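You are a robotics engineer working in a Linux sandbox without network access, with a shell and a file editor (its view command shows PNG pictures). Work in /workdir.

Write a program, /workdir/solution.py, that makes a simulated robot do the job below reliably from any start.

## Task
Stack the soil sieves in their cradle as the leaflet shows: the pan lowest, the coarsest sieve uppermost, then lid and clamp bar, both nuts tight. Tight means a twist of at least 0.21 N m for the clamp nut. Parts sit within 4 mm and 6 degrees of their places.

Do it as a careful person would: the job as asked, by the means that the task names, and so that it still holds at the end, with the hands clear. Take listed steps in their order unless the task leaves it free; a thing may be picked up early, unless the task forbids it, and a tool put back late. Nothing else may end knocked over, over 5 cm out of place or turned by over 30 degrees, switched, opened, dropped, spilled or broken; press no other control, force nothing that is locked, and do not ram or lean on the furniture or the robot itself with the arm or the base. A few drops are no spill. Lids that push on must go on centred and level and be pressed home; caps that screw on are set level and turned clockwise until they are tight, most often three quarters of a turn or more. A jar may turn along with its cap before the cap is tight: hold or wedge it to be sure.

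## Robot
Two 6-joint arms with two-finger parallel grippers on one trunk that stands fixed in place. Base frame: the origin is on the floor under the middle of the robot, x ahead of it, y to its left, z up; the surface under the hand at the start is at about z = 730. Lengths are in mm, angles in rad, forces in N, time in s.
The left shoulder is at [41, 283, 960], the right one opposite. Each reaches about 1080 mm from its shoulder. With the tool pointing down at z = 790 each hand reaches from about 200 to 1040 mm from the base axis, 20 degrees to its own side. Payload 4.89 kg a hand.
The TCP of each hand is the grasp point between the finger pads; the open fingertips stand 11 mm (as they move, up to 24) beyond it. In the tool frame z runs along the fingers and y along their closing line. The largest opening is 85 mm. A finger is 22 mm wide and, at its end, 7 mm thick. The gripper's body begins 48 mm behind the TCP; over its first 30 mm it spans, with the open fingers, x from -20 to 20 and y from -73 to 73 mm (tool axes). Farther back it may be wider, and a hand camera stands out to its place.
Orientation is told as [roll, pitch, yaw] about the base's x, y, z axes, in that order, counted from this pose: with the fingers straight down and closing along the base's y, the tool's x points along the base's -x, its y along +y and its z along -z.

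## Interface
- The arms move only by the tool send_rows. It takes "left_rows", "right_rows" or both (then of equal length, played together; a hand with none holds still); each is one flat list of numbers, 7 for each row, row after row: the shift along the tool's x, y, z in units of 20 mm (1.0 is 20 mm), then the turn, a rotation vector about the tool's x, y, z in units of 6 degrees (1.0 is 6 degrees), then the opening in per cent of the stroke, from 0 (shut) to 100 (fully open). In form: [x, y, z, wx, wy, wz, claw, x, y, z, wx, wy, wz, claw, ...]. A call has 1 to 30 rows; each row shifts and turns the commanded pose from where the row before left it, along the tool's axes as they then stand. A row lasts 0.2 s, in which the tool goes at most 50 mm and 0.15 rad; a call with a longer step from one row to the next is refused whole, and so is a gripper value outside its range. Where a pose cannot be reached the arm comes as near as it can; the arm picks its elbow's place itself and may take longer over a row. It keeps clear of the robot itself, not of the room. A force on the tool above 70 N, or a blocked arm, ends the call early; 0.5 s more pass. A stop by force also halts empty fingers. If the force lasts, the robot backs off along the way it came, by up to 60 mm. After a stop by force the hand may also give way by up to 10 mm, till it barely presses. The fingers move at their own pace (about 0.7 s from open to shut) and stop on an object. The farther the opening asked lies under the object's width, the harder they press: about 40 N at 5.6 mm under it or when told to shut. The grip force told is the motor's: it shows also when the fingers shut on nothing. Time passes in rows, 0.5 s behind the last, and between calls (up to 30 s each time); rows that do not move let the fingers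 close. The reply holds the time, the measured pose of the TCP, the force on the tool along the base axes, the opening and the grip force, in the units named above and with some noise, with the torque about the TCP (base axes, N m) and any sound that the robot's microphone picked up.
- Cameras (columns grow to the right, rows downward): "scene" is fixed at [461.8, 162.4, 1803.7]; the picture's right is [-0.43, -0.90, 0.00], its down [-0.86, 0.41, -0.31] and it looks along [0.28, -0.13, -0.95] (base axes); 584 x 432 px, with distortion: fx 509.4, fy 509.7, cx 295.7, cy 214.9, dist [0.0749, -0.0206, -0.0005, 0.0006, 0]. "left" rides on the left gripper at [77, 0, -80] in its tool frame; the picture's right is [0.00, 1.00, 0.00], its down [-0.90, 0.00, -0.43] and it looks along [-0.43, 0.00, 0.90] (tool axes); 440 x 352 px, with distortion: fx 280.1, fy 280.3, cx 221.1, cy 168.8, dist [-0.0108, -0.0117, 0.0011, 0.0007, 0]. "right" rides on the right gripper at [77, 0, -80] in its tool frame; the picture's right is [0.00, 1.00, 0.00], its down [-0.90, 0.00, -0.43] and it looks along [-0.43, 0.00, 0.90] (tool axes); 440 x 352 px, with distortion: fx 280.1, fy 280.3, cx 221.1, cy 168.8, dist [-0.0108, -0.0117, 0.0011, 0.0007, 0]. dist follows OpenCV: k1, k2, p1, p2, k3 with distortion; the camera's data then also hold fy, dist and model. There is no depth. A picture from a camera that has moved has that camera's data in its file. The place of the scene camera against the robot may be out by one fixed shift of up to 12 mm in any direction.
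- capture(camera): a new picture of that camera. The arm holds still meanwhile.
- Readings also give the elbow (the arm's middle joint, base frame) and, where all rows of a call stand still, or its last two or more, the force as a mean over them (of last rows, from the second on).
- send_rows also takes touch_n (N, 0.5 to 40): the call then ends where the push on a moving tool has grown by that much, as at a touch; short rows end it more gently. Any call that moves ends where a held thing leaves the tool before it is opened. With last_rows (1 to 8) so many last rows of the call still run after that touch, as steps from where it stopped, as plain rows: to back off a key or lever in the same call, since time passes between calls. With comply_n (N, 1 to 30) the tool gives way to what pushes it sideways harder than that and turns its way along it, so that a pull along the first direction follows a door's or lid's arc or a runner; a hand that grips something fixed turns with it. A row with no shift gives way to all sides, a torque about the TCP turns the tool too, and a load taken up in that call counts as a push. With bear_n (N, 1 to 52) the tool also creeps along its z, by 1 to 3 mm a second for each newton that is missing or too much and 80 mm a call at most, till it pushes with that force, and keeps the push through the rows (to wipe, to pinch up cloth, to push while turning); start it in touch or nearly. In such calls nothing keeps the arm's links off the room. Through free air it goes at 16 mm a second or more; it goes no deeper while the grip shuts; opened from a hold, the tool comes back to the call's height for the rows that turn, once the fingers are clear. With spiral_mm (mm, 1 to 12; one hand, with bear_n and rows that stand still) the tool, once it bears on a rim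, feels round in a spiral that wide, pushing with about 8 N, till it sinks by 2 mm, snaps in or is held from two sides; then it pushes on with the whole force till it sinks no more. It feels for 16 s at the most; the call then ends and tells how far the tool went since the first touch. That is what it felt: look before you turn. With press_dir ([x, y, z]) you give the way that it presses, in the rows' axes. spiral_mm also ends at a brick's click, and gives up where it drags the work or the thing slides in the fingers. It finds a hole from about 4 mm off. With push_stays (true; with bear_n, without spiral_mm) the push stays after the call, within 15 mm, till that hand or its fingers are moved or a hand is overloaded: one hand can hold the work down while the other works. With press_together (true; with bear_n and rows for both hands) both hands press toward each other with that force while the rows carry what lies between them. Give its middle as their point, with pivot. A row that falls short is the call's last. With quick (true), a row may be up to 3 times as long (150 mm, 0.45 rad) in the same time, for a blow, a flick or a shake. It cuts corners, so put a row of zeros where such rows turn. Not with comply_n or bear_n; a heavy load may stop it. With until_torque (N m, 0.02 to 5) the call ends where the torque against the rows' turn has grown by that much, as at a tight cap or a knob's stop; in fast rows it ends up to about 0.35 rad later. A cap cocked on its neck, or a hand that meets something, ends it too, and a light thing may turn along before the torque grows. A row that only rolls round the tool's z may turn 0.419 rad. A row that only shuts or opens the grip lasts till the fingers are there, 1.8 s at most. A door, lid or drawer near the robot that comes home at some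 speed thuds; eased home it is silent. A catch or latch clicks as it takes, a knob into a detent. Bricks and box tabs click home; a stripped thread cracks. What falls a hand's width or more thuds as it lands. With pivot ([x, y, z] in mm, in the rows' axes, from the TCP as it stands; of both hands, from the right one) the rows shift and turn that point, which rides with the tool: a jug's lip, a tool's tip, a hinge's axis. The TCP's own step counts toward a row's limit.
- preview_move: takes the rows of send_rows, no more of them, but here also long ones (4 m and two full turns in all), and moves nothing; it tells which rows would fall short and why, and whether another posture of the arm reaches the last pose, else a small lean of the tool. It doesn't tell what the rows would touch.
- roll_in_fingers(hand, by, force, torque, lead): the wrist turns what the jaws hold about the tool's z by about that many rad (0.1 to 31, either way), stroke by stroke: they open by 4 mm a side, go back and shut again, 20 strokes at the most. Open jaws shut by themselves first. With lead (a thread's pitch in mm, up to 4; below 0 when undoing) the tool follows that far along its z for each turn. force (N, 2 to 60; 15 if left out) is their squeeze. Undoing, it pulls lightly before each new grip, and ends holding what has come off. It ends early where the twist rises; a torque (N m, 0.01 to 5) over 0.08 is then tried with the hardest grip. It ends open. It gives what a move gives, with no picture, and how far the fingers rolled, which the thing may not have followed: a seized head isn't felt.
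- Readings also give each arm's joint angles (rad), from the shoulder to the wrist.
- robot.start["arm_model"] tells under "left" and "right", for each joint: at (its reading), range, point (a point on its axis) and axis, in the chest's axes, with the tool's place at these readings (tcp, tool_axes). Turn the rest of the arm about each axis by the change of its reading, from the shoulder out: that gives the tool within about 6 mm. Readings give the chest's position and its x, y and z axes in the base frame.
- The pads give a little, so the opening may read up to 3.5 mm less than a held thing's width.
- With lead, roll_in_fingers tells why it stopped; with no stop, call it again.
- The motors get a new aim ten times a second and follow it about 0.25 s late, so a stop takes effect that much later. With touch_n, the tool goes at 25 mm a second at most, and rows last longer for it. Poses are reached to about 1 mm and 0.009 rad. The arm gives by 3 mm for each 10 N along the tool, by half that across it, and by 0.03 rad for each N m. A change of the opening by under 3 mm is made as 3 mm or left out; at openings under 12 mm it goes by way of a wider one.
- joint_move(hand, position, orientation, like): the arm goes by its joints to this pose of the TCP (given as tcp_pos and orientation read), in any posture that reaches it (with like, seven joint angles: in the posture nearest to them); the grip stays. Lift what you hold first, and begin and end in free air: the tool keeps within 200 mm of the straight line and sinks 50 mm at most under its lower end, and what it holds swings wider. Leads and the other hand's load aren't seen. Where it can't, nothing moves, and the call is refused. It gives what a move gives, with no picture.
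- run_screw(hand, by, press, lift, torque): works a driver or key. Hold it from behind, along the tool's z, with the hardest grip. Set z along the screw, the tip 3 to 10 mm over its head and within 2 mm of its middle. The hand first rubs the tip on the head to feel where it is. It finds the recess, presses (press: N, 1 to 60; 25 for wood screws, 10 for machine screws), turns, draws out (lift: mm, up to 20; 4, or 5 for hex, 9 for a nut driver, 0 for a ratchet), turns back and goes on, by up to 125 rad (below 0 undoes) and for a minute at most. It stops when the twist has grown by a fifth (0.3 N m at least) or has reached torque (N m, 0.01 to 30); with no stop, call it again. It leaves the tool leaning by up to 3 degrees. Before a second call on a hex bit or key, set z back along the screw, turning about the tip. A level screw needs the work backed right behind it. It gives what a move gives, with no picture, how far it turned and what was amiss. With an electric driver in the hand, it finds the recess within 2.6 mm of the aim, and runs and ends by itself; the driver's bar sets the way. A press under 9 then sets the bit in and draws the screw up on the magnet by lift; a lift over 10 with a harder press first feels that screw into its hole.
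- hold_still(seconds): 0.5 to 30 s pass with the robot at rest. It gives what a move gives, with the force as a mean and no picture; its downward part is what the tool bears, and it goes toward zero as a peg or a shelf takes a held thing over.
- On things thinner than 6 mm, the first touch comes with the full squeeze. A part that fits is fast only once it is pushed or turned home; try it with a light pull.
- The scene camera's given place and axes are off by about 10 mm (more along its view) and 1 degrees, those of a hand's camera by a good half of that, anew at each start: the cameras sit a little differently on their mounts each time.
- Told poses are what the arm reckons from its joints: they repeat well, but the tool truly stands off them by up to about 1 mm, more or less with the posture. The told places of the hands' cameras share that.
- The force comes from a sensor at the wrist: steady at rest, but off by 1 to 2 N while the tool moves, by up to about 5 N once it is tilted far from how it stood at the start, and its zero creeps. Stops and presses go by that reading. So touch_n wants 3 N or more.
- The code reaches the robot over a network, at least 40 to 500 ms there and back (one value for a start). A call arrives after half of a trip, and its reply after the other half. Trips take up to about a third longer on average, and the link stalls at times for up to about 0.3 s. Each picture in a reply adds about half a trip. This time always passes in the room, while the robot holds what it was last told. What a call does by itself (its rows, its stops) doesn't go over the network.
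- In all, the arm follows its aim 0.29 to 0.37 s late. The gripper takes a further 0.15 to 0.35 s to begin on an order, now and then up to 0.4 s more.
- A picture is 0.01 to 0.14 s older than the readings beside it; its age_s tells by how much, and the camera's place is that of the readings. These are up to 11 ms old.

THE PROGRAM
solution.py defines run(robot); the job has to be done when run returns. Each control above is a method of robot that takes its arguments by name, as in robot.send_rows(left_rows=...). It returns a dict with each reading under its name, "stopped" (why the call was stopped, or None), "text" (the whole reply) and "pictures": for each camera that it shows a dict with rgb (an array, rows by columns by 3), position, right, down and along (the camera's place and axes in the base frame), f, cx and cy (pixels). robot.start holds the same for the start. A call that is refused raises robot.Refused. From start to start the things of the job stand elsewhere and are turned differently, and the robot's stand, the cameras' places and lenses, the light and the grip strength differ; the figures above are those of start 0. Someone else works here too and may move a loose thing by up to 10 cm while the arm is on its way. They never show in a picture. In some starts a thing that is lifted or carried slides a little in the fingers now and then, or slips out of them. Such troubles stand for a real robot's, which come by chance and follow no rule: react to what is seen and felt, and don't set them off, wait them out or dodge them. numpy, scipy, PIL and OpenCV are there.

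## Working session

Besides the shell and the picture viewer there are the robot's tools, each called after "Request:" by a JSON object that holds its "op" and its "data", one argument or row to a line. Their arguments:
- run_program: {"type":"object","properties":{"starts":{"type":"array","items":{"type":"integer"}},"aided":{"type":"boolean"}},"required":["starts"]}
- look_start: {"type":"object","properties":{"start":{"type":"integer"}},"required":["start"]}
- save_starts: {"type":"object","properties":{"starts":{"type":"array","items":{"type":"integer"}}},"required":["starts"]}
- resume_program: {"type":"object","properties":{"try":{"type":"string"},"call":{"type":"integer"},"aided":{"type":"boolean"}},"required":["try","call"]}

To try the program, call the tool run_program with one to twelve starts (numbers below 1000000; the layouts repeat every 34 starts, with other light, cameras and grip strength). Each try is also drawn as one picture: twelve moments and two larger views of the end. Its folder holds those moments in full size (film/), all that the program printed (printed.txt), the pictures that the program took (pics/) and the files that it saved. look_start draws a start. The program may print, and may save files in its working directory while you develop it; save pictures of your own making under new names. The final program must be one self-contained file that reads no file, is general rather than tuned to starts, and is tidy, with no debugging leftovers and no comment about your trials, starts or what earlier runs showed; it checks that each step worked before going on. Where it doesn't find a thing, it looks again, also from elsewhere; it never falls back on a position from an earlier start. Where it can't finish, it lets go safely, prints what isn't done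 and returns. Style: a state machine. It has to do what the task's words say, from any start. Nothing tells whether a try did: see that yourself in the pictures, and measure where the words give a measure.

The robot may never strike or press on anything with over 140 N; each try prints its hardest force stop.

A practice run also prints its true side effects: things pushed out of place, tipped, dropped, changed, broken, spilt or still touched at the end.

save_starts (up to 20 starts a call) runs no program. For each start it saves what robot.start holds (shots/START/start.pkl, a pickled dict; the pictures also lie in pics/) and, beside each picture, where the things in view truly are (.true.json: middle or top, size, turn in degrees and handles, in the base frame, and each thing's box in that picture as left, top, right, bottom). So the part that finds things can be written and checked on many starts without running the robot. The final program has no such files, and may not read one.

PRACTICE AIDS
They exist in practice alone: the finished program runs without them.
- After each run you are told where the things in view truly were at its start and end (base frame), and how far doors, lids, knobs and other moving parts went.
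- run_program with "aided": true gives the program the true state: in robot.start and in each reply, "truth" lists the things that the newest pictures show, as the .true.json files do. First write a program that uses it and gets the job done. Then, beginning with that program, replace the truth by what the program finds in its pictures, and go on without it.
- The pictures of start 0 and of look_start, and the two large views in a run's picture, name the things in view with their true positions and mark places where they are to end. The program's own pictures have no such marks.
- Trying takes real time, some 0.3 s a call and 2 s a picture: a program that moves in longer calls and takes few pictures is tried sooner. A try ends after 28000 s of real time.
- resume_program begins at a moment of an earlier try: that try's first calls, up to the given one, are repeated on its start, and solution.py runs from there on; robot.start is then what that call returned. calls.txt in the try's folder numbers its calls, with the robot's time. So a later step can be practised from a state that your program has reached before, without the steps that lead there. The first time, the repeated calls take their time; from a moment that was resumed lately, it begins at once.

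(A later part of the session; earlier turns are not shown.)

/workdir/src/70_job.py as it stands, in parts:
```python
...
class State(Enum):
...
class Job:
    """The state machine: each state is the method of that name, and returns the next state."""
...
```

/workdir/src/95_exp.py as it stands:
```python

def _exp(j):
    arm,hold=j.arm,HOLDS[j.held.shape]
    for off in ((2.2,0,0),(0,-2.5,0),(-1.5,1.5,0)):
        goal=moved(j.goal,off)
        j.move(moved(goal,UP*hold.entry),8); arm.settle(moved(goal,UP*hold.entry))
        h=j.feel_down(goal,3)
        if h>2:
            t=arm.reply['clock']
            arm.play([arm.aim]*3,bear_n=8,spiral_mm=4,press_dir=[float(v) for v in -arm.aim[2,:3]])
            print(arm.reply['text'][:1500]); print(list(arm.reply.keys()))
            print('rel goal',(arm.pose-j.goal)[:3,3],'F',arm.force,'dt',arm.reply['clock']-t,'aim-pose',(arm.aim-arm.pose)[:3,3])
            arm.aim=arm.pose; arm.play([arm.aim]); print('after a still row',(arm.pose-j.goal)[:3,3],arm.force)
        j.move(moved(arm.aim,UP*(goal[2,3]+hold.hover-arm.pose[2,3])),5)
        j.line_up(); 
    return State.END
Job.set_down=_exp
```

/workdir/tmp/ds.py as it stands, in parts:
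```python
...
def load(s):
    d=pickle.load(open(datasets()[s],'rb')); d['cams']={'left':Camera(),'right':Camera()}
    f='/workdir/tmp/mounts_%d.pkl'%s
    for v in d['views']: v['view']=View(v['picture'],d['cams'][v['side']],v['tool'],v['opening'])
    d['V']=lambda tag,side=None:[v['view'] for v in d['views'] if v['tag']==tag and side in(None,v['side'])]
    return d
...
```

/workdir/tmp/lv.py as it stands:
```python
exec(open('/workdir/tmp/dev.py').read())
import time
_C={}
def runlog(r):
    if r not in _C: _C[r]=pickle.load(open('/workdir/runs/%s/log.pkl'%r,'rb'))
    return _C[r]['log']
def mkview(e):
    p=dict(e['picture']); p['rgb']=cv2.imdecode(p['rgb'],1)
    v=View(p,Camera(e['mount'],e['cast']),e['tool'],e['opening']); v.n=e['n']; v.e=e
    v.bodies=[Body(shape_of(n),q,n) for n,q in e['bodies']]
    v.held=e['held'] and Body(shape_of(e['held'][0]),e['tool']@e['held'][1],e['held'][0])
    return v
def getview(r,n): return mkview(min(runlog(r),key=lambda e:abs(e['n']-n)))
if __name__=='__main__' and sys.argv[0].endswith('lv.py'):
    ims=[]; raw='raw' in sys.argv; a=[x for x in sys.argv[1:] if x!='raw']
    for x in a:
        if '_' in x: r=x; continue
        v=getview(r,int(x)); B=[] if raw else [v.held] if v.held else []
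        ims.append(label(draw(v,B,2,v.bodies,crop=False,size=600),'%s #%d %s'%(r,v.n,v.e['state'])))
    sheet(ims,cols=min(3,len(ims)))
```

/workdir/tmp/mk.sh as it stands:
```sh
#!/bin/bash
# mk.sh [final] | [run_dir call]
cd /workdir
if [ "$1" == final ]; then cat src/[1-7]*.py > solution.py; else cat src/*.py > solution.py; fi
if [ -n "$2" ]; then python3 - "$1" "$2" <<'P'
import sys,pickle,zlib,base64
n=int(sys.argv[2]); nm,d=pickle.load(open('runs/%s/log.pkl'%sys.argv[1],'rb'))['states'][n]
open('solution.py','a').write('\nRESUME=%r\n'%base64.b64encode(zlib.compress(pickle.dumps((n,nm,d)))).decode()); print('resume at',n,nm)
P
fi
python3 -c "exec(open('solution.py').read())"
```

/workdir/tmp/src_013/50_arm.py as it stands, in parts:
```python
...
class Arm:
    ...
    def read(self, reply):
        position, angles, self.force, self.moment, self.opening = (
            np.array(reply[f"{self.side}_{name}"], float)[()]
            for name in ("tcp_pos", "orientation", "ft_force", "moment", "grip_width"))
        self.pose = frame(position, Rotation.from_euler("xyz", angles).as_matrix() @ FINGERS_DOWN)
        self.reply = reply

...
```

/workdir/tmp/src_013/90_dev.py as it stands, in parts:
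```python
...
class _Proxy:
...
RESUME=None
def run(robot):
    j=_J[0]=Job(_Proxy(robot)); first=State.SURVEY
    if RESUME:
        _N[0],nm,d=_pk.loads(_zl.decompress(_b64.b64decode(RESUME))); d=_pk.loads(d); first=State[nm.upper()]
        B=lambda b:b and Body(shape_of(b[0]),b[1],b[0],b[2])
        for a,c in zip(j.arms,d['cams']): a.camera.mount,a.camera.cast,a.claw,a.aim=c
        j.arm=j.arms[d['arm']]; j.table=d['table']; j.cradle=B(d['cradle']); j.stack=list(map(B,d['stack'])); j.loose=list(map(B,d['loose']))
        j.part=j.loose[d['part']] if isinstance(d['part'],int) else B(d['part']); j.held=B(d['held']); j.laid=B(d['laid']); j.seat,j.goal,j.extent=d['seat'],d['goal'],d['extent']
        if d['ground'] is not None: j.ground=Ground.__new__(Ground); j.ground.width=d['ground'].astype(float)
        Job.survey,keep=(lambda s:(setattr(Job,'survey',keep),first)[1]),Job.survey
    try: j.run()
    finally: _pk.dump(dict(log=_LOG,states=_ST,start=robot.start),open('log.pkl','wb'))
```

Request:
{"op": "resume_program", "data": {
  "try": "014_start0",
  "call": 93
}}

```text
start 0: the program crashed; ended at 161 s after 0 calls; force stops 0; side effects: sieves pan is still touched; picture: runs/015_start0/film.png
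truly, at the start (base frame, mm): sieve cradle middle [777.0, -43.0, 827.0], turned -81.0 degrees; sieve pan middle [847.0, 352.0, 749.0], turned -67.0 degrees; yellow soil sieve middle [706.0, -238.0, 752.0], turned -76.0 degrees; blue soil sieve middle [814.0, 190.0, 752.0], turned 5.0 degrees; red soil sieve middle [951.0, -406.0, 750.0], turned 134.0 degrees; green soil sieve middle [641.0, 376.0, 750.0], turned -49.0 degrees; orange soil sieve middle [820.0, -228.0, 752.0], turned -93.0 degrees; purple soil sieve middle [684.0, 250.0, 752.0], turned -91.0 degrees; sieve lid middle [725.0, -384.0, 752.0], turned 106.0 degrees; clamp bar middle [931.0, 270.0, 751.0], turned -94.0 degrees; clamp nut middle [945.0, -238.0, 746.0], turned 154.0 degrees; clamp nut middle [969.0, -324.0, 742.0], turned -122.0 degrees; clamp board middle [805.0, -288.0, 734.0], turned -85.0 degrees; sieve board middle [795.0, 282.0, 737.0], turned -94.0 degrees
truly, at the end (base frame, mm): sieve cradle middle [777.0, -43.0, 827.0], turned -81.0 degrees; sieve pan middle [778.0, -43.0, 775.0], turned -99.0 degrees; yellow soil sieve middle [706.0, -238.0, 752.0], turned -76.0 degrees; blue soil sieve middle [814.0, 190.0, 752.0], turned 5.0 degrees; red soil sieve middle [951.0, -406.0, 750.0], turned 134.0 degrees; green soil sieve middle [641.0, 376.0, 750.0], turned -49.0 degrees; orange soil sieve middle [820.0, -228.0, 752.0], turned -93.0 degrees; purple soil sieve middle [684.0, 250.0, 752.0], turned -91.0 degrees; sieve lid middle [725.0, -384.0, 752.0], turned 106.0 degrees; clamp bar middle [931.0, 270.0, 751.0], turned -94.0 degrees; clamp nut middle [945.0, -238.0, 746.0], turned 154.0 degrees; clamp nut middle [969.0, -324.0, 742.0], turned -122.0 degrees; clamp board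 middle [805.0, -288.0, 734.0], turned -85.0 degrees; leaflet middle [1084.0, -21.0, 863.0], turned -90.0 degrees; sieve board middle [795.0, 282.0, 737.0], turned -94.0 degrees
Traceback (most recent call last):
  File "solution.py", line 1661, in run
    j=_J[0]=Job(_Proxy(robot)); first=State.SURVEY
            ~~~^^^^^^^^^^^^^^^
  File "solution.py", line 1072, in __init__
    self.arms = [Arm(robot, "left"), Arm(robot, "right")]
                                     ~~~^^^^^^^^^^^^^^^^
  File "solution.py", line 717, in __init__
    self.eye = apply(inverse(self.pose), robot.start["pictures"][side]["position"])
                                         ~~~~~~~~~~~~~~~~~~~~~~~^^^^^^
KeyError: 'right'
```

```bash
cd /workdir && python3 - <<'P'
s=open('tmp/mk.sh').read()
s=s.replace("""nm,d=pickle.load(open('runs/%s/log.pkl'%sys.argv[1],'rb'))['states'][n]
""","""L=pickle.load(open('runs/%s/log.pkl'%sys.argv[1],'rb')); nm,d=L['states'][n]
st=dict(L['start']); st['pictures']={k:{'position':list(v['position'])} for k,v in st['pictures'].items()}; st.pop('truth',None)
""").replace("pickle.dumps((n,nm,d))","pickle.dumps((n,nm,d,st))")
open('tmp/mk.sh','w').write(s)
s=open('src/90_dev.py').read()
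s=s.replace("""    j=_J[0]=Job(_Proxy(robot)); first=State.SURVEY
    if RESUME:
        _N[0],nm,d=_pk.loads(_zl.decompress(_b64.b64decode(RESUME))); d=_pk.loads(d); first=State[nm.upper()]
""","""    px=_Proxy(robot)
    if RESUME: _N[0],nm,d,px.start=_pk.loads(_zl.decompress(_b64.b64decode(RESUME)))
    j=_J[0]=Job(px); first=State.SURVEY
    if RESUME:
        d=_pk.loads(d); first=State[nm.upper()]; now=px.hold_still(seconds=0.5)
        for a in j.arms: a.read(now)
""").replace("start=robot.start)","start=px.start)")
open('src/90_dev.py','w').write(s)
P
tmp/mk.sh 014_start0 93
```

```text
resume at 93 set_down
```

Request:
{"op": "resume_program", "data": {
  "try": "014_start0",
  "call": 93
}}

```text
start 0: the program ran to its end; ended at 196 s after 19 calls; force stops 0; side effects: sieves pan is still touched; picture: runs/016_start0/film.png
truly, at the start (base frame, mm): sieve cradle middle [777.0, -43.0, 827.0], turned -81.0 degrees; sieve pan middle [847.0, 352.0, 749.0], turned -67.0 degrees; yellow soil sieve middle [706.0, -238.0, 752.0], turned -76.0 degrees; blue soil sieve middle [814.0, 190.0, 752.0], turned 5.0 degrees; red soil sieve middle [951.0, -406.0, 750.0], turned 134.0 degrees; green soil sieve middle [641.0, 376.0, 750.0], turned -49.0 degrees; orange soil sieve middle [820.0, -228.0, 752.0], turned -93.0 degrees; purple soil sieve middle [684.0, 250.0, 752.0], turned -91.0 degrees; sieve lid middle [725.0, -384.0, 752.0], turned 106.0 degrees; clamp bar middle [931.0, 270.0, 751.0], turned -94.0 degrees; clamp nut middle [945.0, -238.0, 746.0], turned 154.0 degrees; clamp nut middle [969.0, -324.0, 742.0], turned -122.0 degrees; clamp board middle [805.0, -288.0, 734.0], turned -85.0 degrees; sieve board middle [795.0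, 282.0, 737.0], turned -94.0 degrees
truly, at the end (base frame, mm): sieve cradle middle [777.0, -43.0, 827.0], turned -81.0 degrees; sieve pan middle [776.0, -41.0, 775.0], turned -99.0 degrees; yellow soil sieve middle [706.0, -238.0, 752.0], turned -76.0 degrees; blue soil sieve middle [814.0, 190.0, 752.0], turned 5.0 degrees; red soil sieve middle [951.0, -406.0, 750.0], turned 134.0 degrees; green soil sieve middle [641.0, 376.0, 750.0], turned -49.0 degrees; orange soil sieve middle [820.0, -228.0, 752.0], turned -93.0 degrees; purple soil sieve middle [684.0, 250.0, 752.0], turned -91.0 degrees; sieve lid middle [725.0, -384.0, 752.0], turned 106.0 degrees; clamp bar middle [931.0, 270.0, 751.0], turned -94.0 degrees; clamp nut middle [945.0, -238.0, 746.0], turned 154.0 degrees; clamp nut middle [969.0, -324.0, 742.0], turned -122.0 degrees; clamp board middle [805.0, -288.0, 734.0], turned -85.0 degrees; leaflet middle [1084.0, -21.0, 863.0], turned -90.0 degrees; sieve board middle [795.0, 282.0, 737.0], turned -94.0 degrees
 [776.4 -44.8 769.9] F[-0.2  0.7  0.7] w80.1: stopped in row 4 (left hand): touch
      height 5.4 off [-0.1  0.9] F[-0.2  0.7  0.7]
      ! #105 [776.6 -44.  764.1] F[-0.2  1.1  0.9] w80.1: stopped in row 3 (left hand): it sank and bears again, or is held from two sides
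clock: 187.1
left_tcp_pos: [776.6, -44.0, 764.1]
left_orientation: [-0.003, -0.026, -0.555]
left_ft_force: [-0.2, 1.1, 0.9]
left_mean force: [-0.61, 1.99, 5.65]
left_moment: [-0.07, -0.04, -0.01]
left_grip_width: 80.1
left_grasp_force: 39.7
left_joint angles: [0.415, 1.087, 0.0, 0.888, 2.002, 1.564, -0.141]
left_elbow: [401.0, 262.1, 1157.9]
right_tcp_pos: [540.4, -470.5, 1029.8]
right_orientation: [0.004, 0.003, -0.003]
right_ft_force: [-0.2, 0.1, 0.1]
right_mean force: [-0.16, -0.04, 0.07]
right_moment: [-0.02, -0.03, -0.01]
right_grip_width: 85.0
right_grasp_force: 0.1
right_joint angles: [-0.387, -0.024, 0.0, 1.887, 1.859, 1.569, -0.384]
right_elbow: [53.0, -410.1, 1385.0]
left joints allow a turn about the tool's z of: [2.793, -3.142]
the left tool went since the first touch: [-0.2, 0.9, -5.7]
chest position: [0.1, -0.1, 960.1]
chest axes: [[1.0, 0.0, 0.0], [0.0, 1.0, 0.0], [0.0, 0.0, 1.0]]
stopped in row 3 (left hand): it sank and bears again, or is held from two sides; the commanded pose is now the measured one
['stopped', 'text', 'clock', 'left_tcp_pos', 'left_orientation', 'left_ft_force', 'left_mean force', 'left_moment', 'left_grip_width', 'left_grasp_force', 'left_joint angles', 'left_elbow', 'right_tcp_pos', 'right_orientation', 'right_ft_force', 'right_mean force', 'right_moment', 'right_grip_width', 'right_grasp_force', 'right_joint angles', 'right_elbow', "left joints allow a turn about the tool's z of", 'the left tool went since the first touch', 'chest position', 'chest axes', 'stopped in row 3 (left hand)', 'pictures']
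rel goal [ 0.1 -0.8 -0.4] F [-0.2  1.1  0.9] dt 3.0999999999999943 aim-pose [0. 0. 0.]
after a still row [ 0.2 -0.8 -0.5] [-0.9  0.6  0.4]
      base cradle shift [ 0.4 -0.4 -0. ] m0.85
#107 t190 c1 l line_up -> SET_DOWN held [ -0.7   0.1 -21.6] t1.5 y-0 m0.61 w80.1
      ! #110 [776.1 -42.2 764.5] F[ 0.3 -1.1  0.1] w80.1: stopped in row 7 (left hand): touch
      height 0.9 off [ 0.9 -0.6] F[ 0.3 -1.1  0.1]
      base cradle shift [ 0.2 -0.3 -0. ] m0.80
#111 t196 c1 l line_up -> SET_DOWN held [ -0.9   0.2 -22.7] t2.6 y-0 m0.55 w80.1
not done: pan, yellow sieve, blue sieve, red sieve, green sieve, orange sieve, purple sieve, lid, bar, nut, nut, tightening
```

```bash
cd /workdir && grep -v "^left\|^right\|^chest\|^\[" runs/016_start0/printed.txt | cut -c1-200; tmp/mk.sh 014_start0 593
```

```text
      ! #96 [778.7 -43.5 768.6] F[-0.6 -0.3  0.3] w80.1: stopped in row 6 (left hand): touch
      ! #97 [780.  -44.  769.4] F[-0.7  0.   0.3] w80.1: stopped in row 4 (left hand): touch
      height 5.0 off [ 0.9 -0.3] F[-0.7  0.   0.3]
      ! #98 [776.1 -42.9 764.1] F[ 1.1 -0.9  0.8] w80.1: stopped in row 3 (left hand): it sank and bears again, or is held from two sides
clock: 176.0
the left tool went since the first touch: [-2.8, 1.1, -4.0]
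stopped in row 3 (left hand): it sank and bears again, or is held from two sides; the commanded pose is now the measured one
rel goal [-0.8  0.8 -0.3] F [ 1.1 -0.9  0.8] dt 10.0 aim-pose [0. 0. 0.]
after a still row [-0.8  0.8 -0.3] [ 0.2 -0.9  0.5]
      base cradle shift [ 0.1 -0.3 -0. ] m0.85
#100 t179 c1 l line_up -> SET_DOWN held [ -0.9   0.2 -22.5] t1.5 y-0 m0.54 w80.1
      ! #103 [776.5 -44.5 769.6] F[-0.2  1.4  0.6] w80.1: stopped in row 6 (left hand): touch
      ! #104 [776.4 -44.8 769.9] F[-0.2  0.7  0.7] w80.1: stopped in row 4 (left hand): touch
      height 5.4 off [-0.1  0.9] F[-0.2  0.7  0.7]
      ! #105 [776.6 -44.  764.1] F[-0.2  1.1  0.9] w80.1: stopped in row 3 (left hand): it sank and bears again, or is held from two sides
clock: 187.1
the left tool went since the first touch: [-0.2, 0.9, -5.7]
stopped in row 3 (left hand): it sank and bears again, or is held from two sides; the commanded pose is now the measured one
rel goal [ 0.1 -0.8 -0.4] F [-0.2  1.1  0.9] dt 3.0999999999999943 aim-pose [0. 0. 0.]
after a still row [ 0.2 -0.8 -0.5] [-0.9  0.6  0.4]
      base cradle shift [ 0.4 -0.4 -0. ] m0.85
#107 t190 c1 l line_up -> SET_DOWN held [ -0.7   0.1 -21.6] t1.5 y-0 m0.61 w80.1
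      ! #110 [776.1 -42.2 764.5] F[ 0.3 -1.1  0.1] w80.1: stopped in row 7 (left hand): touch
      height 0.9 off [ 0.9 -0.6] F[ 0.3 -1.1  0.1]
      base cradle shift [ 0.2 -0.3 -0. ] m0.80
#111 t196 c1 l line_up -> SET_DOWN held [ -0.9   0.2 -22.7] t2.6 y-0 m0.55 w80.1
not done: pan, yellow sieve, blue sieve, red sieve, green sieve, orange sieve, purple sieve, lid, bar, nut, nut, tightening
resume at 593 set_down
```

Request:
{"op": "resume_program", "data": {
  "try": "014_start0",
  "call": 593
}}

```text
start 0: the program ran to its end; ended at 1619 s after 341 calls; force stops 0; side effects: none; picture: runs/017_start0/film.png
truly, at the start (base frame, mm): sieve cradle middle [777.0, -43.0, 827.0], turned -81.0 degrees; sieve pan middle [847.0, 352.0, 749.0], turned -67.0 degrees; yellow soil sieve middle [706.0, -238.0, 752.0], turned -76.0 degrees; blue soil sieve middle [814.0, 190.0, 752.0], turned 5.0 degrees; red soil sieve middle [951.0, -406.0, 750.0], turned 134.0 degrees; green soil sieve middle [641.0, 376.0, 750.0], turned -49.0 degrees; orange soil sieve middle [820.0, -228.0, 752.0], turned -93.0 degrees; purple soil sieve middle [684.0, 250.0, 752.0], turned -91.0 degrees; sieve lid middle [725.0, -384.0, 752.0], turned 106.0 degrees; clamp bar middle [931.0, 270.0, 751.0], turned -94.0 degrees; clamp nut middle [945.0, -238.0, 746.0], turned 154.0 degrees; clamp nut middle [969.0, -324.0, 742.0], turned -122.0 degrees; clamp board middle [805.0, -288.0, 734.0], turned -85.0 degrees; sieve board middle [795.0, 282.0, 737.0], turned -94.0 degrees
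truly, at the end (base frame, mm): sieve cradle middle [782.0, -54.0, 827.0], turned -90.0 degrees; sieve pan middle [781.0, -54.0, 753.0], turned -122.0 degrees; yellow soil sieve middle [781.0, -54.0, 772.0], turned -38.0 degrees; blue soil sieve middle [781.0, -53.0, 794.0], turned -35.0 degrees; red soil sieve middle [781.0, -53.0, 816.0], turned -172.0 degrees; green soil sieve middle [781.0, -53.0, 838.0], turned -108.0 degrees; orange soil sieve middle [781.0, -53.0, 860.0], turned -54.0 degrees; purple soil sieve middle [781.0, -53.0, 882.0], turned -141.0 degrees; sieve lid middle [781.0, -52.0, 904.0], turned 169.0 degrees; clamp bar middle [762.0, -50.0, 918.0], turned 84.0 degrees; clamp nut middle [852.0, 14.0, 738.0], turned 43.0 degrees; clamp nut middle [783.0, -290.0, 746.0], turned -134.0 degrees; sieve board middle [795.0, 282.0, 737.0], turned -94.0 degrees; clamp board middle [805.0, -288.0, 734.0], turned -85.0 degrees
r choose -> DRAW_CRADLE ======== bar
      tow None
#771 t1246 c1 r draw_cradle -> CHOOSE cradle [781.2 -53.4 730. ] t0.0 y90 m0.77
#771 t1246 c0 r choose -> DRAW_CRADLE ======== bar
      tow None
#771 t1246 c1 r draw_cradle -> CHOOSE cradle [781.2 -53.4 730. ] t0.0 y90 m0.77
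#771 t1246 c0 r choose -> DRAW_CRADLE ======== bar
      tow None
#771 t1246 c1 r draw_cradle -> CHOOSE cradle [781.2 -53.4 730. ] t0.0 y90 m0.77
#771 t1246 c0 r choose -> INSPECT ======== bar
      seen bar: [974.1 -24.8 750.3] t66.7 y91 m0.49 (1 views)
#771 t1256 c1 r inspect -> GRASP 
      grip none
#775 t1256 c0 r grasp -> SEARCH 
#775 t1267 c17 r search -> CHOOSE nut(782,-289)0.92 bar(992,39)0.48 nut(1008,17)0.40
#785 t1233 c0 l choose -> INSPECT ======== bar
      seen bar: [993.8  37.  719. ] t67.0 y91 m0.54 (2 views)
#788 t1299 c1 l inspect -> GRASP 
      grip none
#795 t1299 c0 l grasp -> SEARCH 
#795 t1310 c8 l search -> CHOOSE nut(782,-289)0.92 bar(1075,1)0.40 nut(858,40)0.56
#805 t1310 c0 l choose -> INSPECT ======== bar
#805 t1319 c0 l inspect -> SEARCH 
#806 t1328 c12 l search -> CHOOSE nut(782,-289)0.92 nut(858,40)0.56 bar(1008,-144)0.41
#816 t1290 c0 r choose -> INSPECT ======== bar
      seen bar: NO [823, 826]
#819 t1358 c1 r inspect -> SEARCH 
#826 t1370 c23 r search -> CHOOSE nut(782,-289)0.92 bar(1077,20)0.41 nut(1009,-133)0.40
#835 t1347 c0 l choose -> INSPECT ======== bar
#838 t1400 c0 l inspect -> SEARCH 
#839 t1411 c14 l search -> CHOOSE nut(782,-289)0.92 bar(1008,-147)0.42
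#848 t1400 c0 r choose -> INSPECT ======== bar
      seen bar: NO [855, 858]
#851 t1441 c1 r inspect -> SEARCH 
#858 t1453 c20 r search -> CHOOSE nut(782,-289)0.92 bar(1073,20)0.44
#868 t1431 c0 l choose -> INSPECT ======== bar
#871 t1479 c0 l inspect -> SEARCH 
#872 t1489 c14 l search -> CHOOSE nut(782,-289)0.92 bar(1007,-144)0.41 nut(1018,20)0.44
#881 t1478 c0 r choose -> INSPECT ======== bar
      seen bar: NO [888, 891]
#884 t1519 c1 r inspect -> SEARCH 
#891 t1530 c16 r search -> CHOOSE nut(782,-289)0.92 bar(1011,-142)0.39 nut(1018,20)0.44
#901 t1530 c0 r choose -> INSPECT ======== bar
      seen bar: NO [906, 910]
#901 t1557 c1 r inspect -> SEARCH 
#910 t1568 c16 r search -> CHOOSE nut(782,-289)0.92 bar(1080,18)0.38
#919 t1508 c0 l choose -> INSPECT ======== bar
#921 t1588 c0 l inspect -> SEARCH 
#922 t1598 c15 l search -> CHOOSE nut(782,-289)0.92 bar(1008,-149)0.43 nut(1010,20)0.38
giving up: no progress in CHOOSE
#931 t1619 c0 l finish -> END 
not done: bar, nut, nut, tightening
```

```bash
cd /workdir && grep -v "^left\|^right\|^chest\|^\[" runs/017_start0/printed.txt | cut -c1-220 | head -70
```

```text
SET_DOWN: a pose was not reached
#595 t945 c0 r recover -> SEARCH 
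#597 t957 c4 r search -> CHOOSE nut(582,-277)0.40
#606 t957 c0 r choose -> INSPECT ======== nut
      seen nut: NO [610, 613]
#606 t971 c1 r inspect -> SEARCH 
#613 t981 c6 r search -> CHOOSE 
#621 t981 c0 r choose -> SURVEY 
SURVEY: a pose was not reached
#636 t1010 c0 l recover -> SURVEY 
#639 t1038 c1 l survey -> TAKE_STOCK 
#666 t1038 c9 l take_stock -> CHECK nut(973,-324)0.82
      seen nut: NO [672, 675, 678]
#666 t1062 c1 r check -> CHOOSE cradle [776.4 -42.3 730. ] t0.0 y99 m0.86
#678 t1062 c0 r choose -> INSPECT ======== nut
      seen nut: [ 964.4 -321.6  734.9] t35.9 y5 m0.83 (2 views)
#678 t1074 c1 r inspect -> GRASP 
      grip [ 970.6 -327.   763.1] t11.3 y2 rel tilt 35 twist 7 slack 16 gap 212
      seen nut: [ 964.4 -321.7  735. ] t36.7 y10 m0.83 (3 views)
      feel_in True off [ 0.6 -0.2 -0. ] w29.0
#686 t1088 c2 r grasp -> CARRY held [ -7.5  -0.  -27.6] t35.1 y4 m0.91 w29.0
#696 t1096 c0 r carry -> LINE_UP goal [ 776.9 -110.   947.4] t35.1 y15 twist 1 slack 254
      base cradle shift [-0.6 -0.3 -0. ] m0.78
#699 t1096 c1 r line_up -> SET_DOWN held [ -8.   -0.1 -26.2] t34.6 y4 m0.95 w29.0
      ! #702 [ 781.1 -109.5  955.8] F[-0.2  0.   0.9] w29.0: stopped in row 4 (right hand): touch
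      ! #703 [ 780.9 -109.3  951.8] F[-0.4 -0.3  0.6] w29.0: stopped in row 6 (right hand): touch
      ! #704 [ 780.8 -109.3  951.8] F[-0.4 -0.3  0.6] w29.0: stopped in row 4 (right hand): touch
      height 5.2 off [0.2 0.3] F[-0.4 -0.3  0.6]
      ! #705 [ 777.5 -112.1  947. ] F[ 0.5 -2.4  0.3] w29.0: stopped in row 3 (right hand): it sank and bears again, or is held from two sides
clock: 1114.5
the right tool went since the first touch: [-3.4, -2.9, -4.6]
stopped in row 3 (right hand): it sank and bears again, or is held from two sides; the commanded pose is now the measured one
rel goal [-0.9 -2.5  0.4] F [ 0.5 -2.4  0.3] dt 12.5 aim-pose [0. 0. 0.]
after a still row [-0.9 -2.5  0.4] [-0.2 -1.3 -0.2]
      base cradle shift [ 0.5 -2.3 -0. ] m0.60
#707 t1117 c1 r line_up -> SET_DOWN held [ -8.7  -0.1 -25.8] t35.2 y4 m0.93 w29.0
      ! #710 [ 778.8 -111.6  951.2] F[-0.7 -0.5 -0.1] w29.0: stopped in row 5 (right hand): touch
      ! #711 [ 778.5 -111.8  950.8] F[-0.8 -0.2  0.1] w29.0: stopped in row 4 (right hand): touch
      height 4.2 off [-0.3  0.1] F[-0.8 -0.2  0.1]
clock: 1137.5
the right tool went since the first touch: [-6.6, -6.9, -2.5]
rel goal [-7.4 -9.6  1.3] F [ -0.4 -15.4   8.8] dt 15.700000000000045 aim-pose [0. 0. 0.]
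after a still row [-7.4 -9.6  1.2] [ -0.4 -15.4   8.9]
SET_DOWN: a pose was not reached
#714 t1143 c0 r recover -> SET_ASIDE 
      ! #720 [ 779.6 -289.3  768.7] F[ 0.  -0.3  0.6] w29.0: stopped in row 18 (right hand): touch
      ! #721 [ 779.5 -289.3  768.7] F[-0.4 -0.4  0.9] w29.0: stopped in row 3 (right hand): touch
      height 11.5 off [0.7 0.6] F[-0.4 -0.4  0.9]
#716 t1158 c3 r set_aside -> CHECK 
      seen bar: NO [728, 731, 734]
#723 t1172 c3 r check -> CHOOSE cradle [781.1 -53.2 730. ] t0.0 y90 m0.80
#734 t1172 c0 r choose -> SURVEY 
#734 t1202 c1 l survey -> TAKE_STOCK 
#759 t1202 c28 l take_stock -> CHECK bar(972,-25)0.58 nut(782,-289)0.92 nut(851,14)0.84
      seen lid: [780.6 -51.8 889.7] t0.4 y66 m0.53 (3 views)
#759 t1246 c1 r check -> CHOOSE cradle [781.2 -53.4 730. ] t0.0 y90 m0.77
#771 t1246 c0 r choose -> DRAW_CRADLE ======== bar
      tow None
#771 t1246 c1 r draw_cradle -> CHOOSE cradle [781.2 -53.4 730. ] t0.0 y90 m0.77
#771 t1246 c0 r choose -> DRAW_CRADLE ======== bar
      tow None
#771 t1246 c1 r draw_cradle -> CHOOSE cradle [781.2 -53.4 730. ] t0.0 y90 m0.77
#771 t1246 c0 r choose -> DRAW_CRADLE ======== bar
      tow None
#771 t1246 c1 r draw_cradle -> CHOOSE cradle [781.2 -53.4 730. ] t0.0 y90 m0.77
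#771 t1246 c0 r choose -> INSPECT ======== bar
      seen bar: [974.1 -24.8 750.3] t66.7 y91 m0.49 (1 views)
#771 t1256 c1 r inspect -> GRASP 
      grip none
#775 t1256 c0 r grasp -> SEARCH 
```

View /workdir/runs/017_start0/film.png

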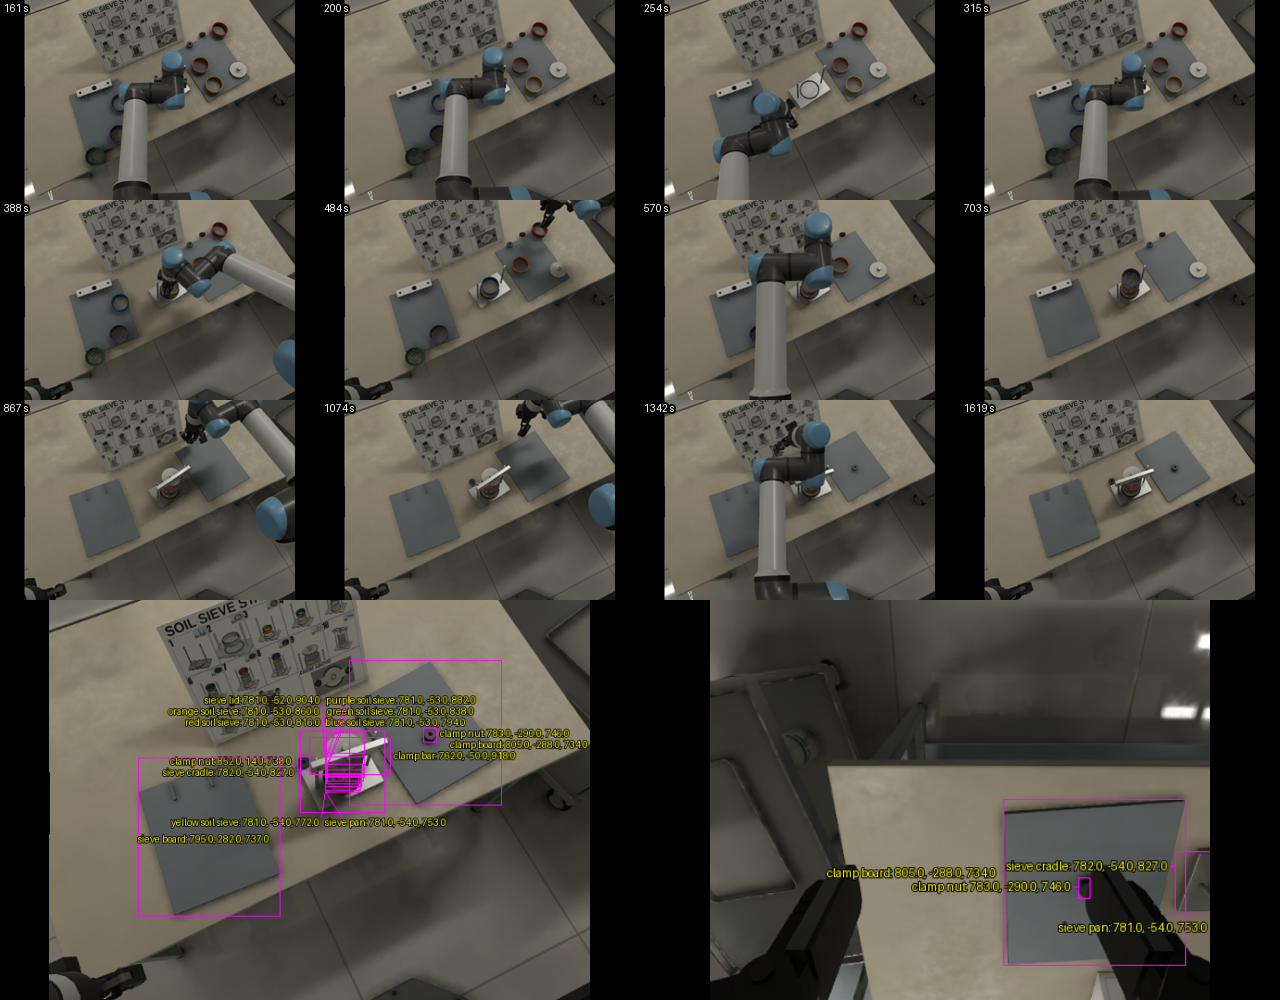

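```bash
cd /workdir && rm src/95_exp.py; python3 tmp/lv.py 014_start21 441 445 452 500 503 507 raw; sed -n 445,458p runs/014_start21/calls.txt | cut -c1-150
```

```text
445 730.8 s capture
446 733.0 s send_rows
447 737.3 s send_rows
448 738.5 s send_rows
449 738.5 s capture
450 741.0 s send_rows
451 742.9 s send_rows
452 745.1 s send_rows
453 748.1 s send_rows
454 749.4 s send_rows
455 751.0 s hold_still
456 751.9 s send_rows
457 753.7 s send_rows
458 754.6 s send_rows
```

View /workdir/tmp/a.png

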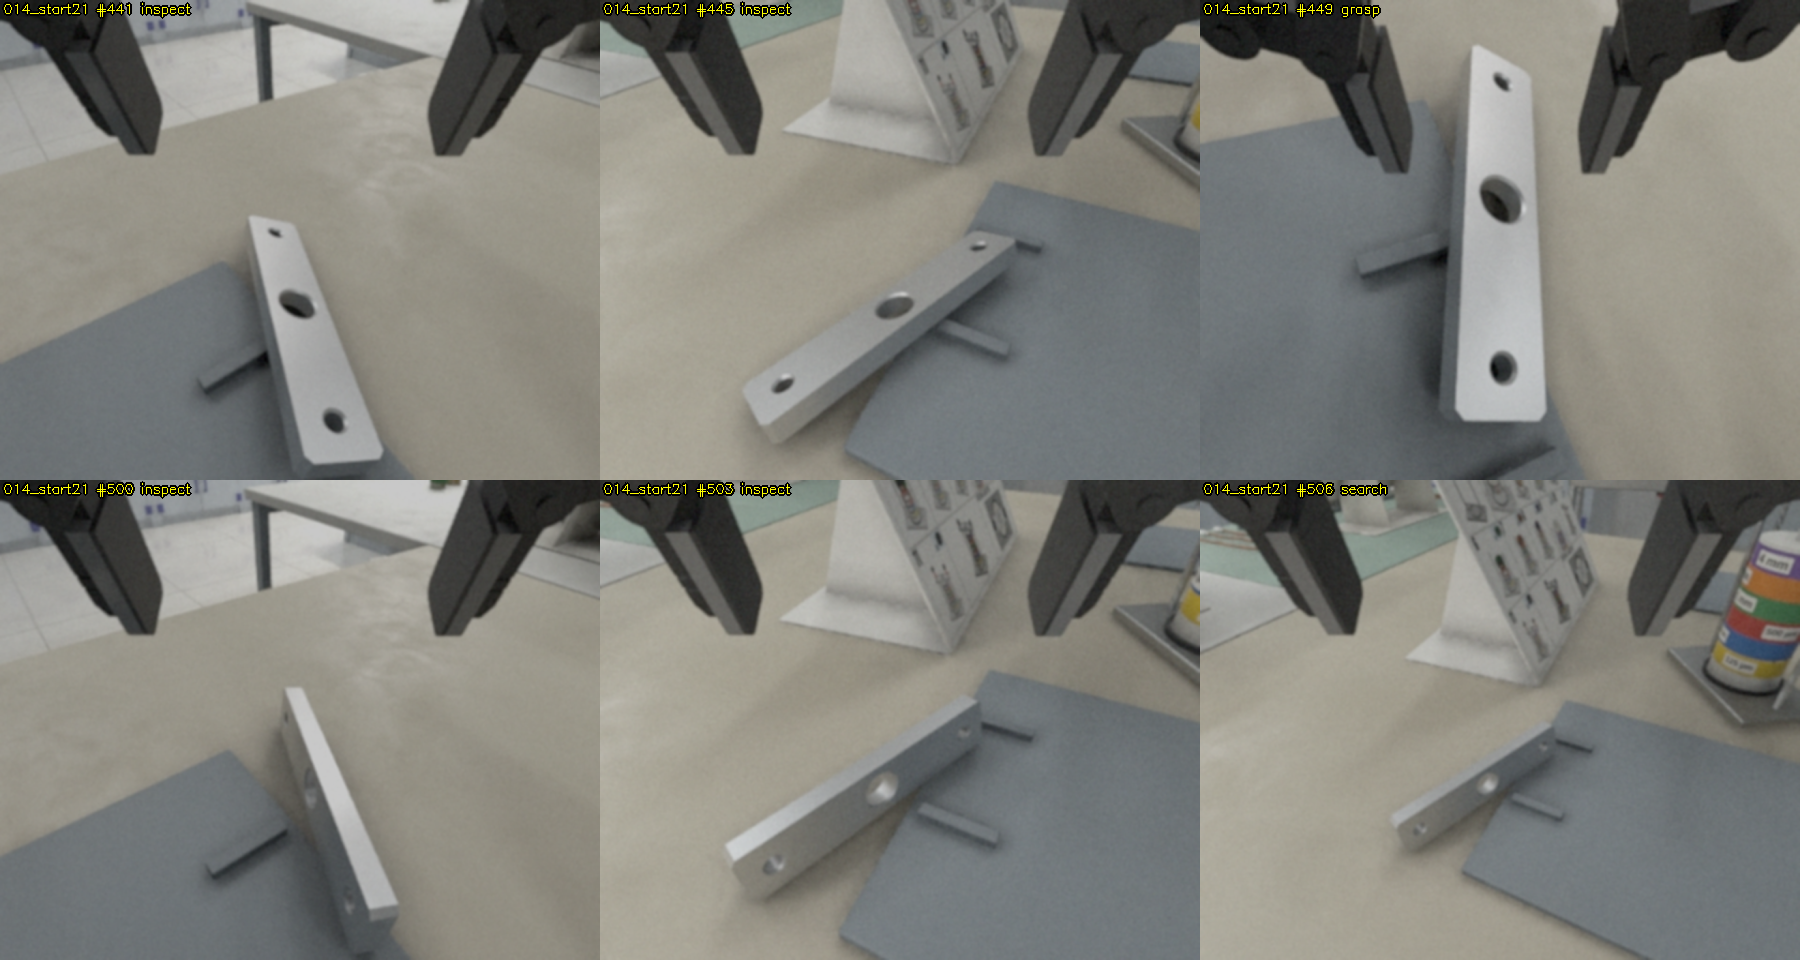

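```bash
cd /workdir && cat tmp/c10.py | head -40; ls shots; python3 - <<'P'
import json,glob
for s in range(24):
    T={}
    for f in glob.glob(f'/workdir/shots/{s}/pics/*.true.json'):
        d=json.load(open(f))
        for t in (d if isinstance(d,list) else d.get('things',d)):
            if s==0 and not T: print(t)
            T[t['name'],tuple(t.get('middle',t.get('top')))]=t
    print(s,[(k[1],t.get('size'),t.get('turn',t.get('turned'))) for k,t in T.items() if 'bar' in k[0]])
P
```

```text
exec(open('/workdir/tmp/ds.py').read())
class Rb: pass
PO=pickle.load(open('/workdir/tmp/poses.pkl','rb')); F=frame(axes=FINGERS_DOWN)
for s in map(int,sys.argv[1:]) if sys.argv[1:] else sorted(PO):
    d=loadc(s); r=Rb(); r.start=d['start']; j=Job(r); t0=time.time()
    j.cradle=Body(CRADLE,PO[s]['sieve cradle'],'cradle'); j.loose=[Body(SHP(kind_of(k)),p,kind_of(k)) for k,p in PO[s].items() if 'cradle' not in k]
    j.ground=Ground(d['V']('survey'),730,j.cradle); j.extent=cv2.convexHull(np.array([b.face[:2] for b in j.bodies()],np.float32))
    o=''
    if not j.handy(j.cradle.pose,6):
        p=j.plan_tow()
        if p: q=towed(j.cradle,p[1],p[3])[-1]; o='tow %s %s -> %s y%.0f'%(p[0].side,p[3][:2].round(),q[:2,3].round(),np.degrees(yaw_of(q)-yaw_of(j.cradle.pose))); j.cradle.pose=q
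        else: o='NO TOW'
    print(s,o); o=[]
    for n,h in STEPS:
        j.part=b=j.next_part(); j.arm=a=j.arm_for(b); H=HOLDS[b.shape]; room=j.room(H.opening,b)
        g=choose_grip(room,b,APPROACH); j.loose.remove(b)
        if g is None: o.append(n[:3]+' NOGRIP'); j.stack.append(b.at(j.seats(n)[0])); continue
        j.held=b.at(inverse(g)@b.pose); seats=j.seats(n); rm=j.room(H.opening)
        pl=choose_placing(rm,j.held,seats,max(730+210-seats[0][2,3],H.hover)); rel=np.degrees(tilt_of(F@j.held.pose))
        if rel>1 or pl is None or room.gap(g)<8 or rm.gap(pl)<10 or overreach(g,b,730):
            o.append('%s%s rel%.0f tilt%.0f tw%.0f gap%.0f sl%.0f ov%.0f->%s'%(n[:3],a.side[0],rel,np.degrees(tilt_of(g@F)),np.degrees(a.twist(g)),room.gap(g),a.slack(g),overreach(g,b,730),'RELAY %s'%j.free_spots()[0][:2,3] if pl is None else 'gap%.0f tw%.0f'%(rm.gap(pl),np.degrees(a.twist(pl)))))
        j.stack.append(b.at(seats[0] if pl is None else pl@j.held.pose)); j.held=None
    print('    ',' | '.join(o),'%.0fs'%(time.time()-t0))
0
1
10
11
12
13
14
15
16
17
18
19
2
20
21
22
23
3
4
5
6
7
8
9
{'name': 'sieve cradle', 'centre': [777.0, -43.0, 827.0], 'size': [170.0, 110.0, 195.0], 'yaw': -81.0, 'tilt': 0, 'foot_top_z': [730.0, 925.0], 'box': [267, 141, 359, 236]}Traceback (most recent call last):
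  File "<stdin>", line 8, in <module>
TypeError: 'NoneType' object is not iterable
```

```bash
cd /workdir && python3 - <<'P'
import json,glob
for s in range(24):
    T={}
    for f in glob.glob(f'/workdir/shots/{s}/pics/*.true.json'):
        d=json.load(open(f))
        for t in (d if isinstance(d,list) else d.get('things',d)):
            T[t['name'],tuple(t['centre'])]=t
    print(s,'BAR',[(k[1],t['yaw'],t['tilt'],t['foot_top_z']) for k,t in T.items() if 'bar' in k[0]],'CR',[(k[1][:2],t['yaw']) for k,t in T.items() if 'cradle' in k[0]],'NUT',[(k[1][:2],t['tilt']) for k,t in T.items() if 'nut' in k[0]])
P
```

```text
0 BAR [((931.0, 270.0, 751.0), -94.0, 0, [745.0, 757.0])] CR [((777.0, -43.0), -81.0)] NUT [((945.0, -238.0), 0), ((969.0, -324.0), 37)]
1 BAR [((911.0, 179.0, 750.0), -79.0, 6, [736.0, 764.0])] CR [((860.0, -37.0), 51.0)] NUT [((967.0, -316.0), 31), ((951.0, -232.0), 0)]
2 BAR [((981.0, 252.0, 746.0), -100.0, 6, [732.0, 760.0])] CR [((822.0, 55.0), -171.0)] NUT [((899.0, -119.0), 36), ((877.0, -337.0), 0)]
3 BAR [((913.0, 302.0, 747.0), -86.0, 6, [733.0, 761.0])] CR [((763.0, -48.0), 139.0)] NUT [((911.0, -360.0), 0), ((830.0, -322.0), 0)]
4 BAR [((938.0, 364.0, 746.0), -106.0, 6, [732.0, 760.0])] CR [((874.0, -2.0), -5.0)] NUT [((906.0, -175.0), 0), ((926.0, -232.0), 0)]
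5 BAR [((951.0, 412.0, 743.0), 167.0, 5, [730.0, 756.0])] CR [((780.0, 39.0), -114.0)] NUT [((859.0, -281.0), 0), ((809.0, -353.0), 0)]
6 BAR [((908.0, 385.0, 750.0), 104.0, 6, [736.0, 764.0])] CR [((877.0, -58.0), -125.0)] NUT [((961.0, -204.0), 28), ((933.0, -396.0), 0)]
7 BAR [((931.0, 259.0, 751.0), -85.0, 0, [745.0, 757.0])] CR [((874.0, 6.0), 25.0)] NUT [((941.0, -245.0), 0), ((725.0, -317.0), 0)]
8 BAR [((996.0, 315.0, 743.0), 161.0, 5, [730.0, 757.0])] CR [((801.0, -93.0), -120.0)] NUT [((1002.0, -370.0), 0), ((971.0, -526.0), 0)]
9 BAR [((934.0, 442.0, 746.0), 87.0, 6, [731.0, 760.0])] CR [((869.0, 48.0), 145.0)] NUT [((845.0, -329.0), 0), ((960.0, -350.0), 9)]
10 BAR [((923.0, 229.0, 751.0), -96.0, 0, [745.0, 757.0])] CR [((742.0, -82.0), -142.0)] NUT [((952.0, -295.0), 0), ((907.0, -522.0), 0)]
11 BAR [((926.0, 185.0, 744.0), -107.0, 6, [730.0, 758.0])] CR [((833.0, -50.0), -97.0)] NUT [((951.0, -269.0), 0), ((924.0, -195.0), 0)]
12 BAR [((957.0, 323.0, 743.0), -156.0, 5, [730.0, 757.0])] CR [((743.0, -51.0), 100.0)] NUT [((916.0, -218.0), 0), ((916.0, -420.0), 38)]
13 BAR [((938.0, 330.0, 751.0), -89.0, 0, [745.0, 757.0])] CR [((736.0, -72.0), 156.0)] NUT [((913.0, -221.0), 0), ((920.0, -290.0), 0)]
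14 BAR [((899.0, 170.0, 751.0), -104.0, 0, [745.0, 757.0])] CR [((883.0, -64.0), 104.0)] NUT [((791.0, -382.0), 0), ((893.0, -512.0), 0)]
15 BAR [((957.0, 216.0, 745.0), 76.0, 8, [730.0, 760.0])] CR [((794.0, -138.0), 120.0)] NUT [((905.0, -319.0), 0), ((931.0, -525.0), 0)]
16 BAR [((920.0, 350.0, 751.0), -90.0, 0, [745.0, 757.0])] CR [((777.0, 108.0), 65.0)] NUT [((926.0, -195.0), 0), ((928.0, -346.0), 0)]
17 BAR [((924.0, 330.0, 746.0), -73.0, 6, [732.0, 761.0])] CR [((865.0, -98.0), 93.0)] NUT [((951.0, -290.0), 0), ((934.0, -505.0), 0)]
18 BAR [((975.0, 410.0, 744.0), 99.0, 6, [730.0, 758.0])] CR [((919.0, 45.0), -116.0)] NUT [((948.0, -301.0), 0), ((934.0, -386.0), 0)]
19 BAR [((923.0, 306.0, 750.0), 84.0, 6, [736.0, 764.0])] CR [((811.0, -95.0), 113.0)] NUT [((907.0, -349.0), 0), ((952.0, -410.0), 0)]
20 BAR [((921.0, 408.0, 751.0), -90.0, 0, [745.0, 757.0])] CR [((770.0, 30.0), -98.0)] NUT [((913.0, -237.0), 0), ((908.0, -78.0), 30)]
21 BAR [((1007.0, 301.0, 747.0), -114.0, 22, [730.0, 764.0])] CR [((835.0, -36.0), -55.0)] NUT [((960.0, -389.0), 0), ((957.0, -482.0), 28)]
22 BAR [((925.0, 302.0, 751.0), -90.0, 0, [745.0, 757.0])] CR [((748.0, -39.0), 69.0)] NUT [((942.0, -176.0), 8), ((925.0, -384.0), 0)]
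23 BAR [((977.0, 224.0, 751.0), -83.0, 0, [745.0, 757.0])] CR [((885.0, -137.0), 65.0)] NUT [((1002.0, -436.0), 0), ((972.0, -525.0), 0)]
```

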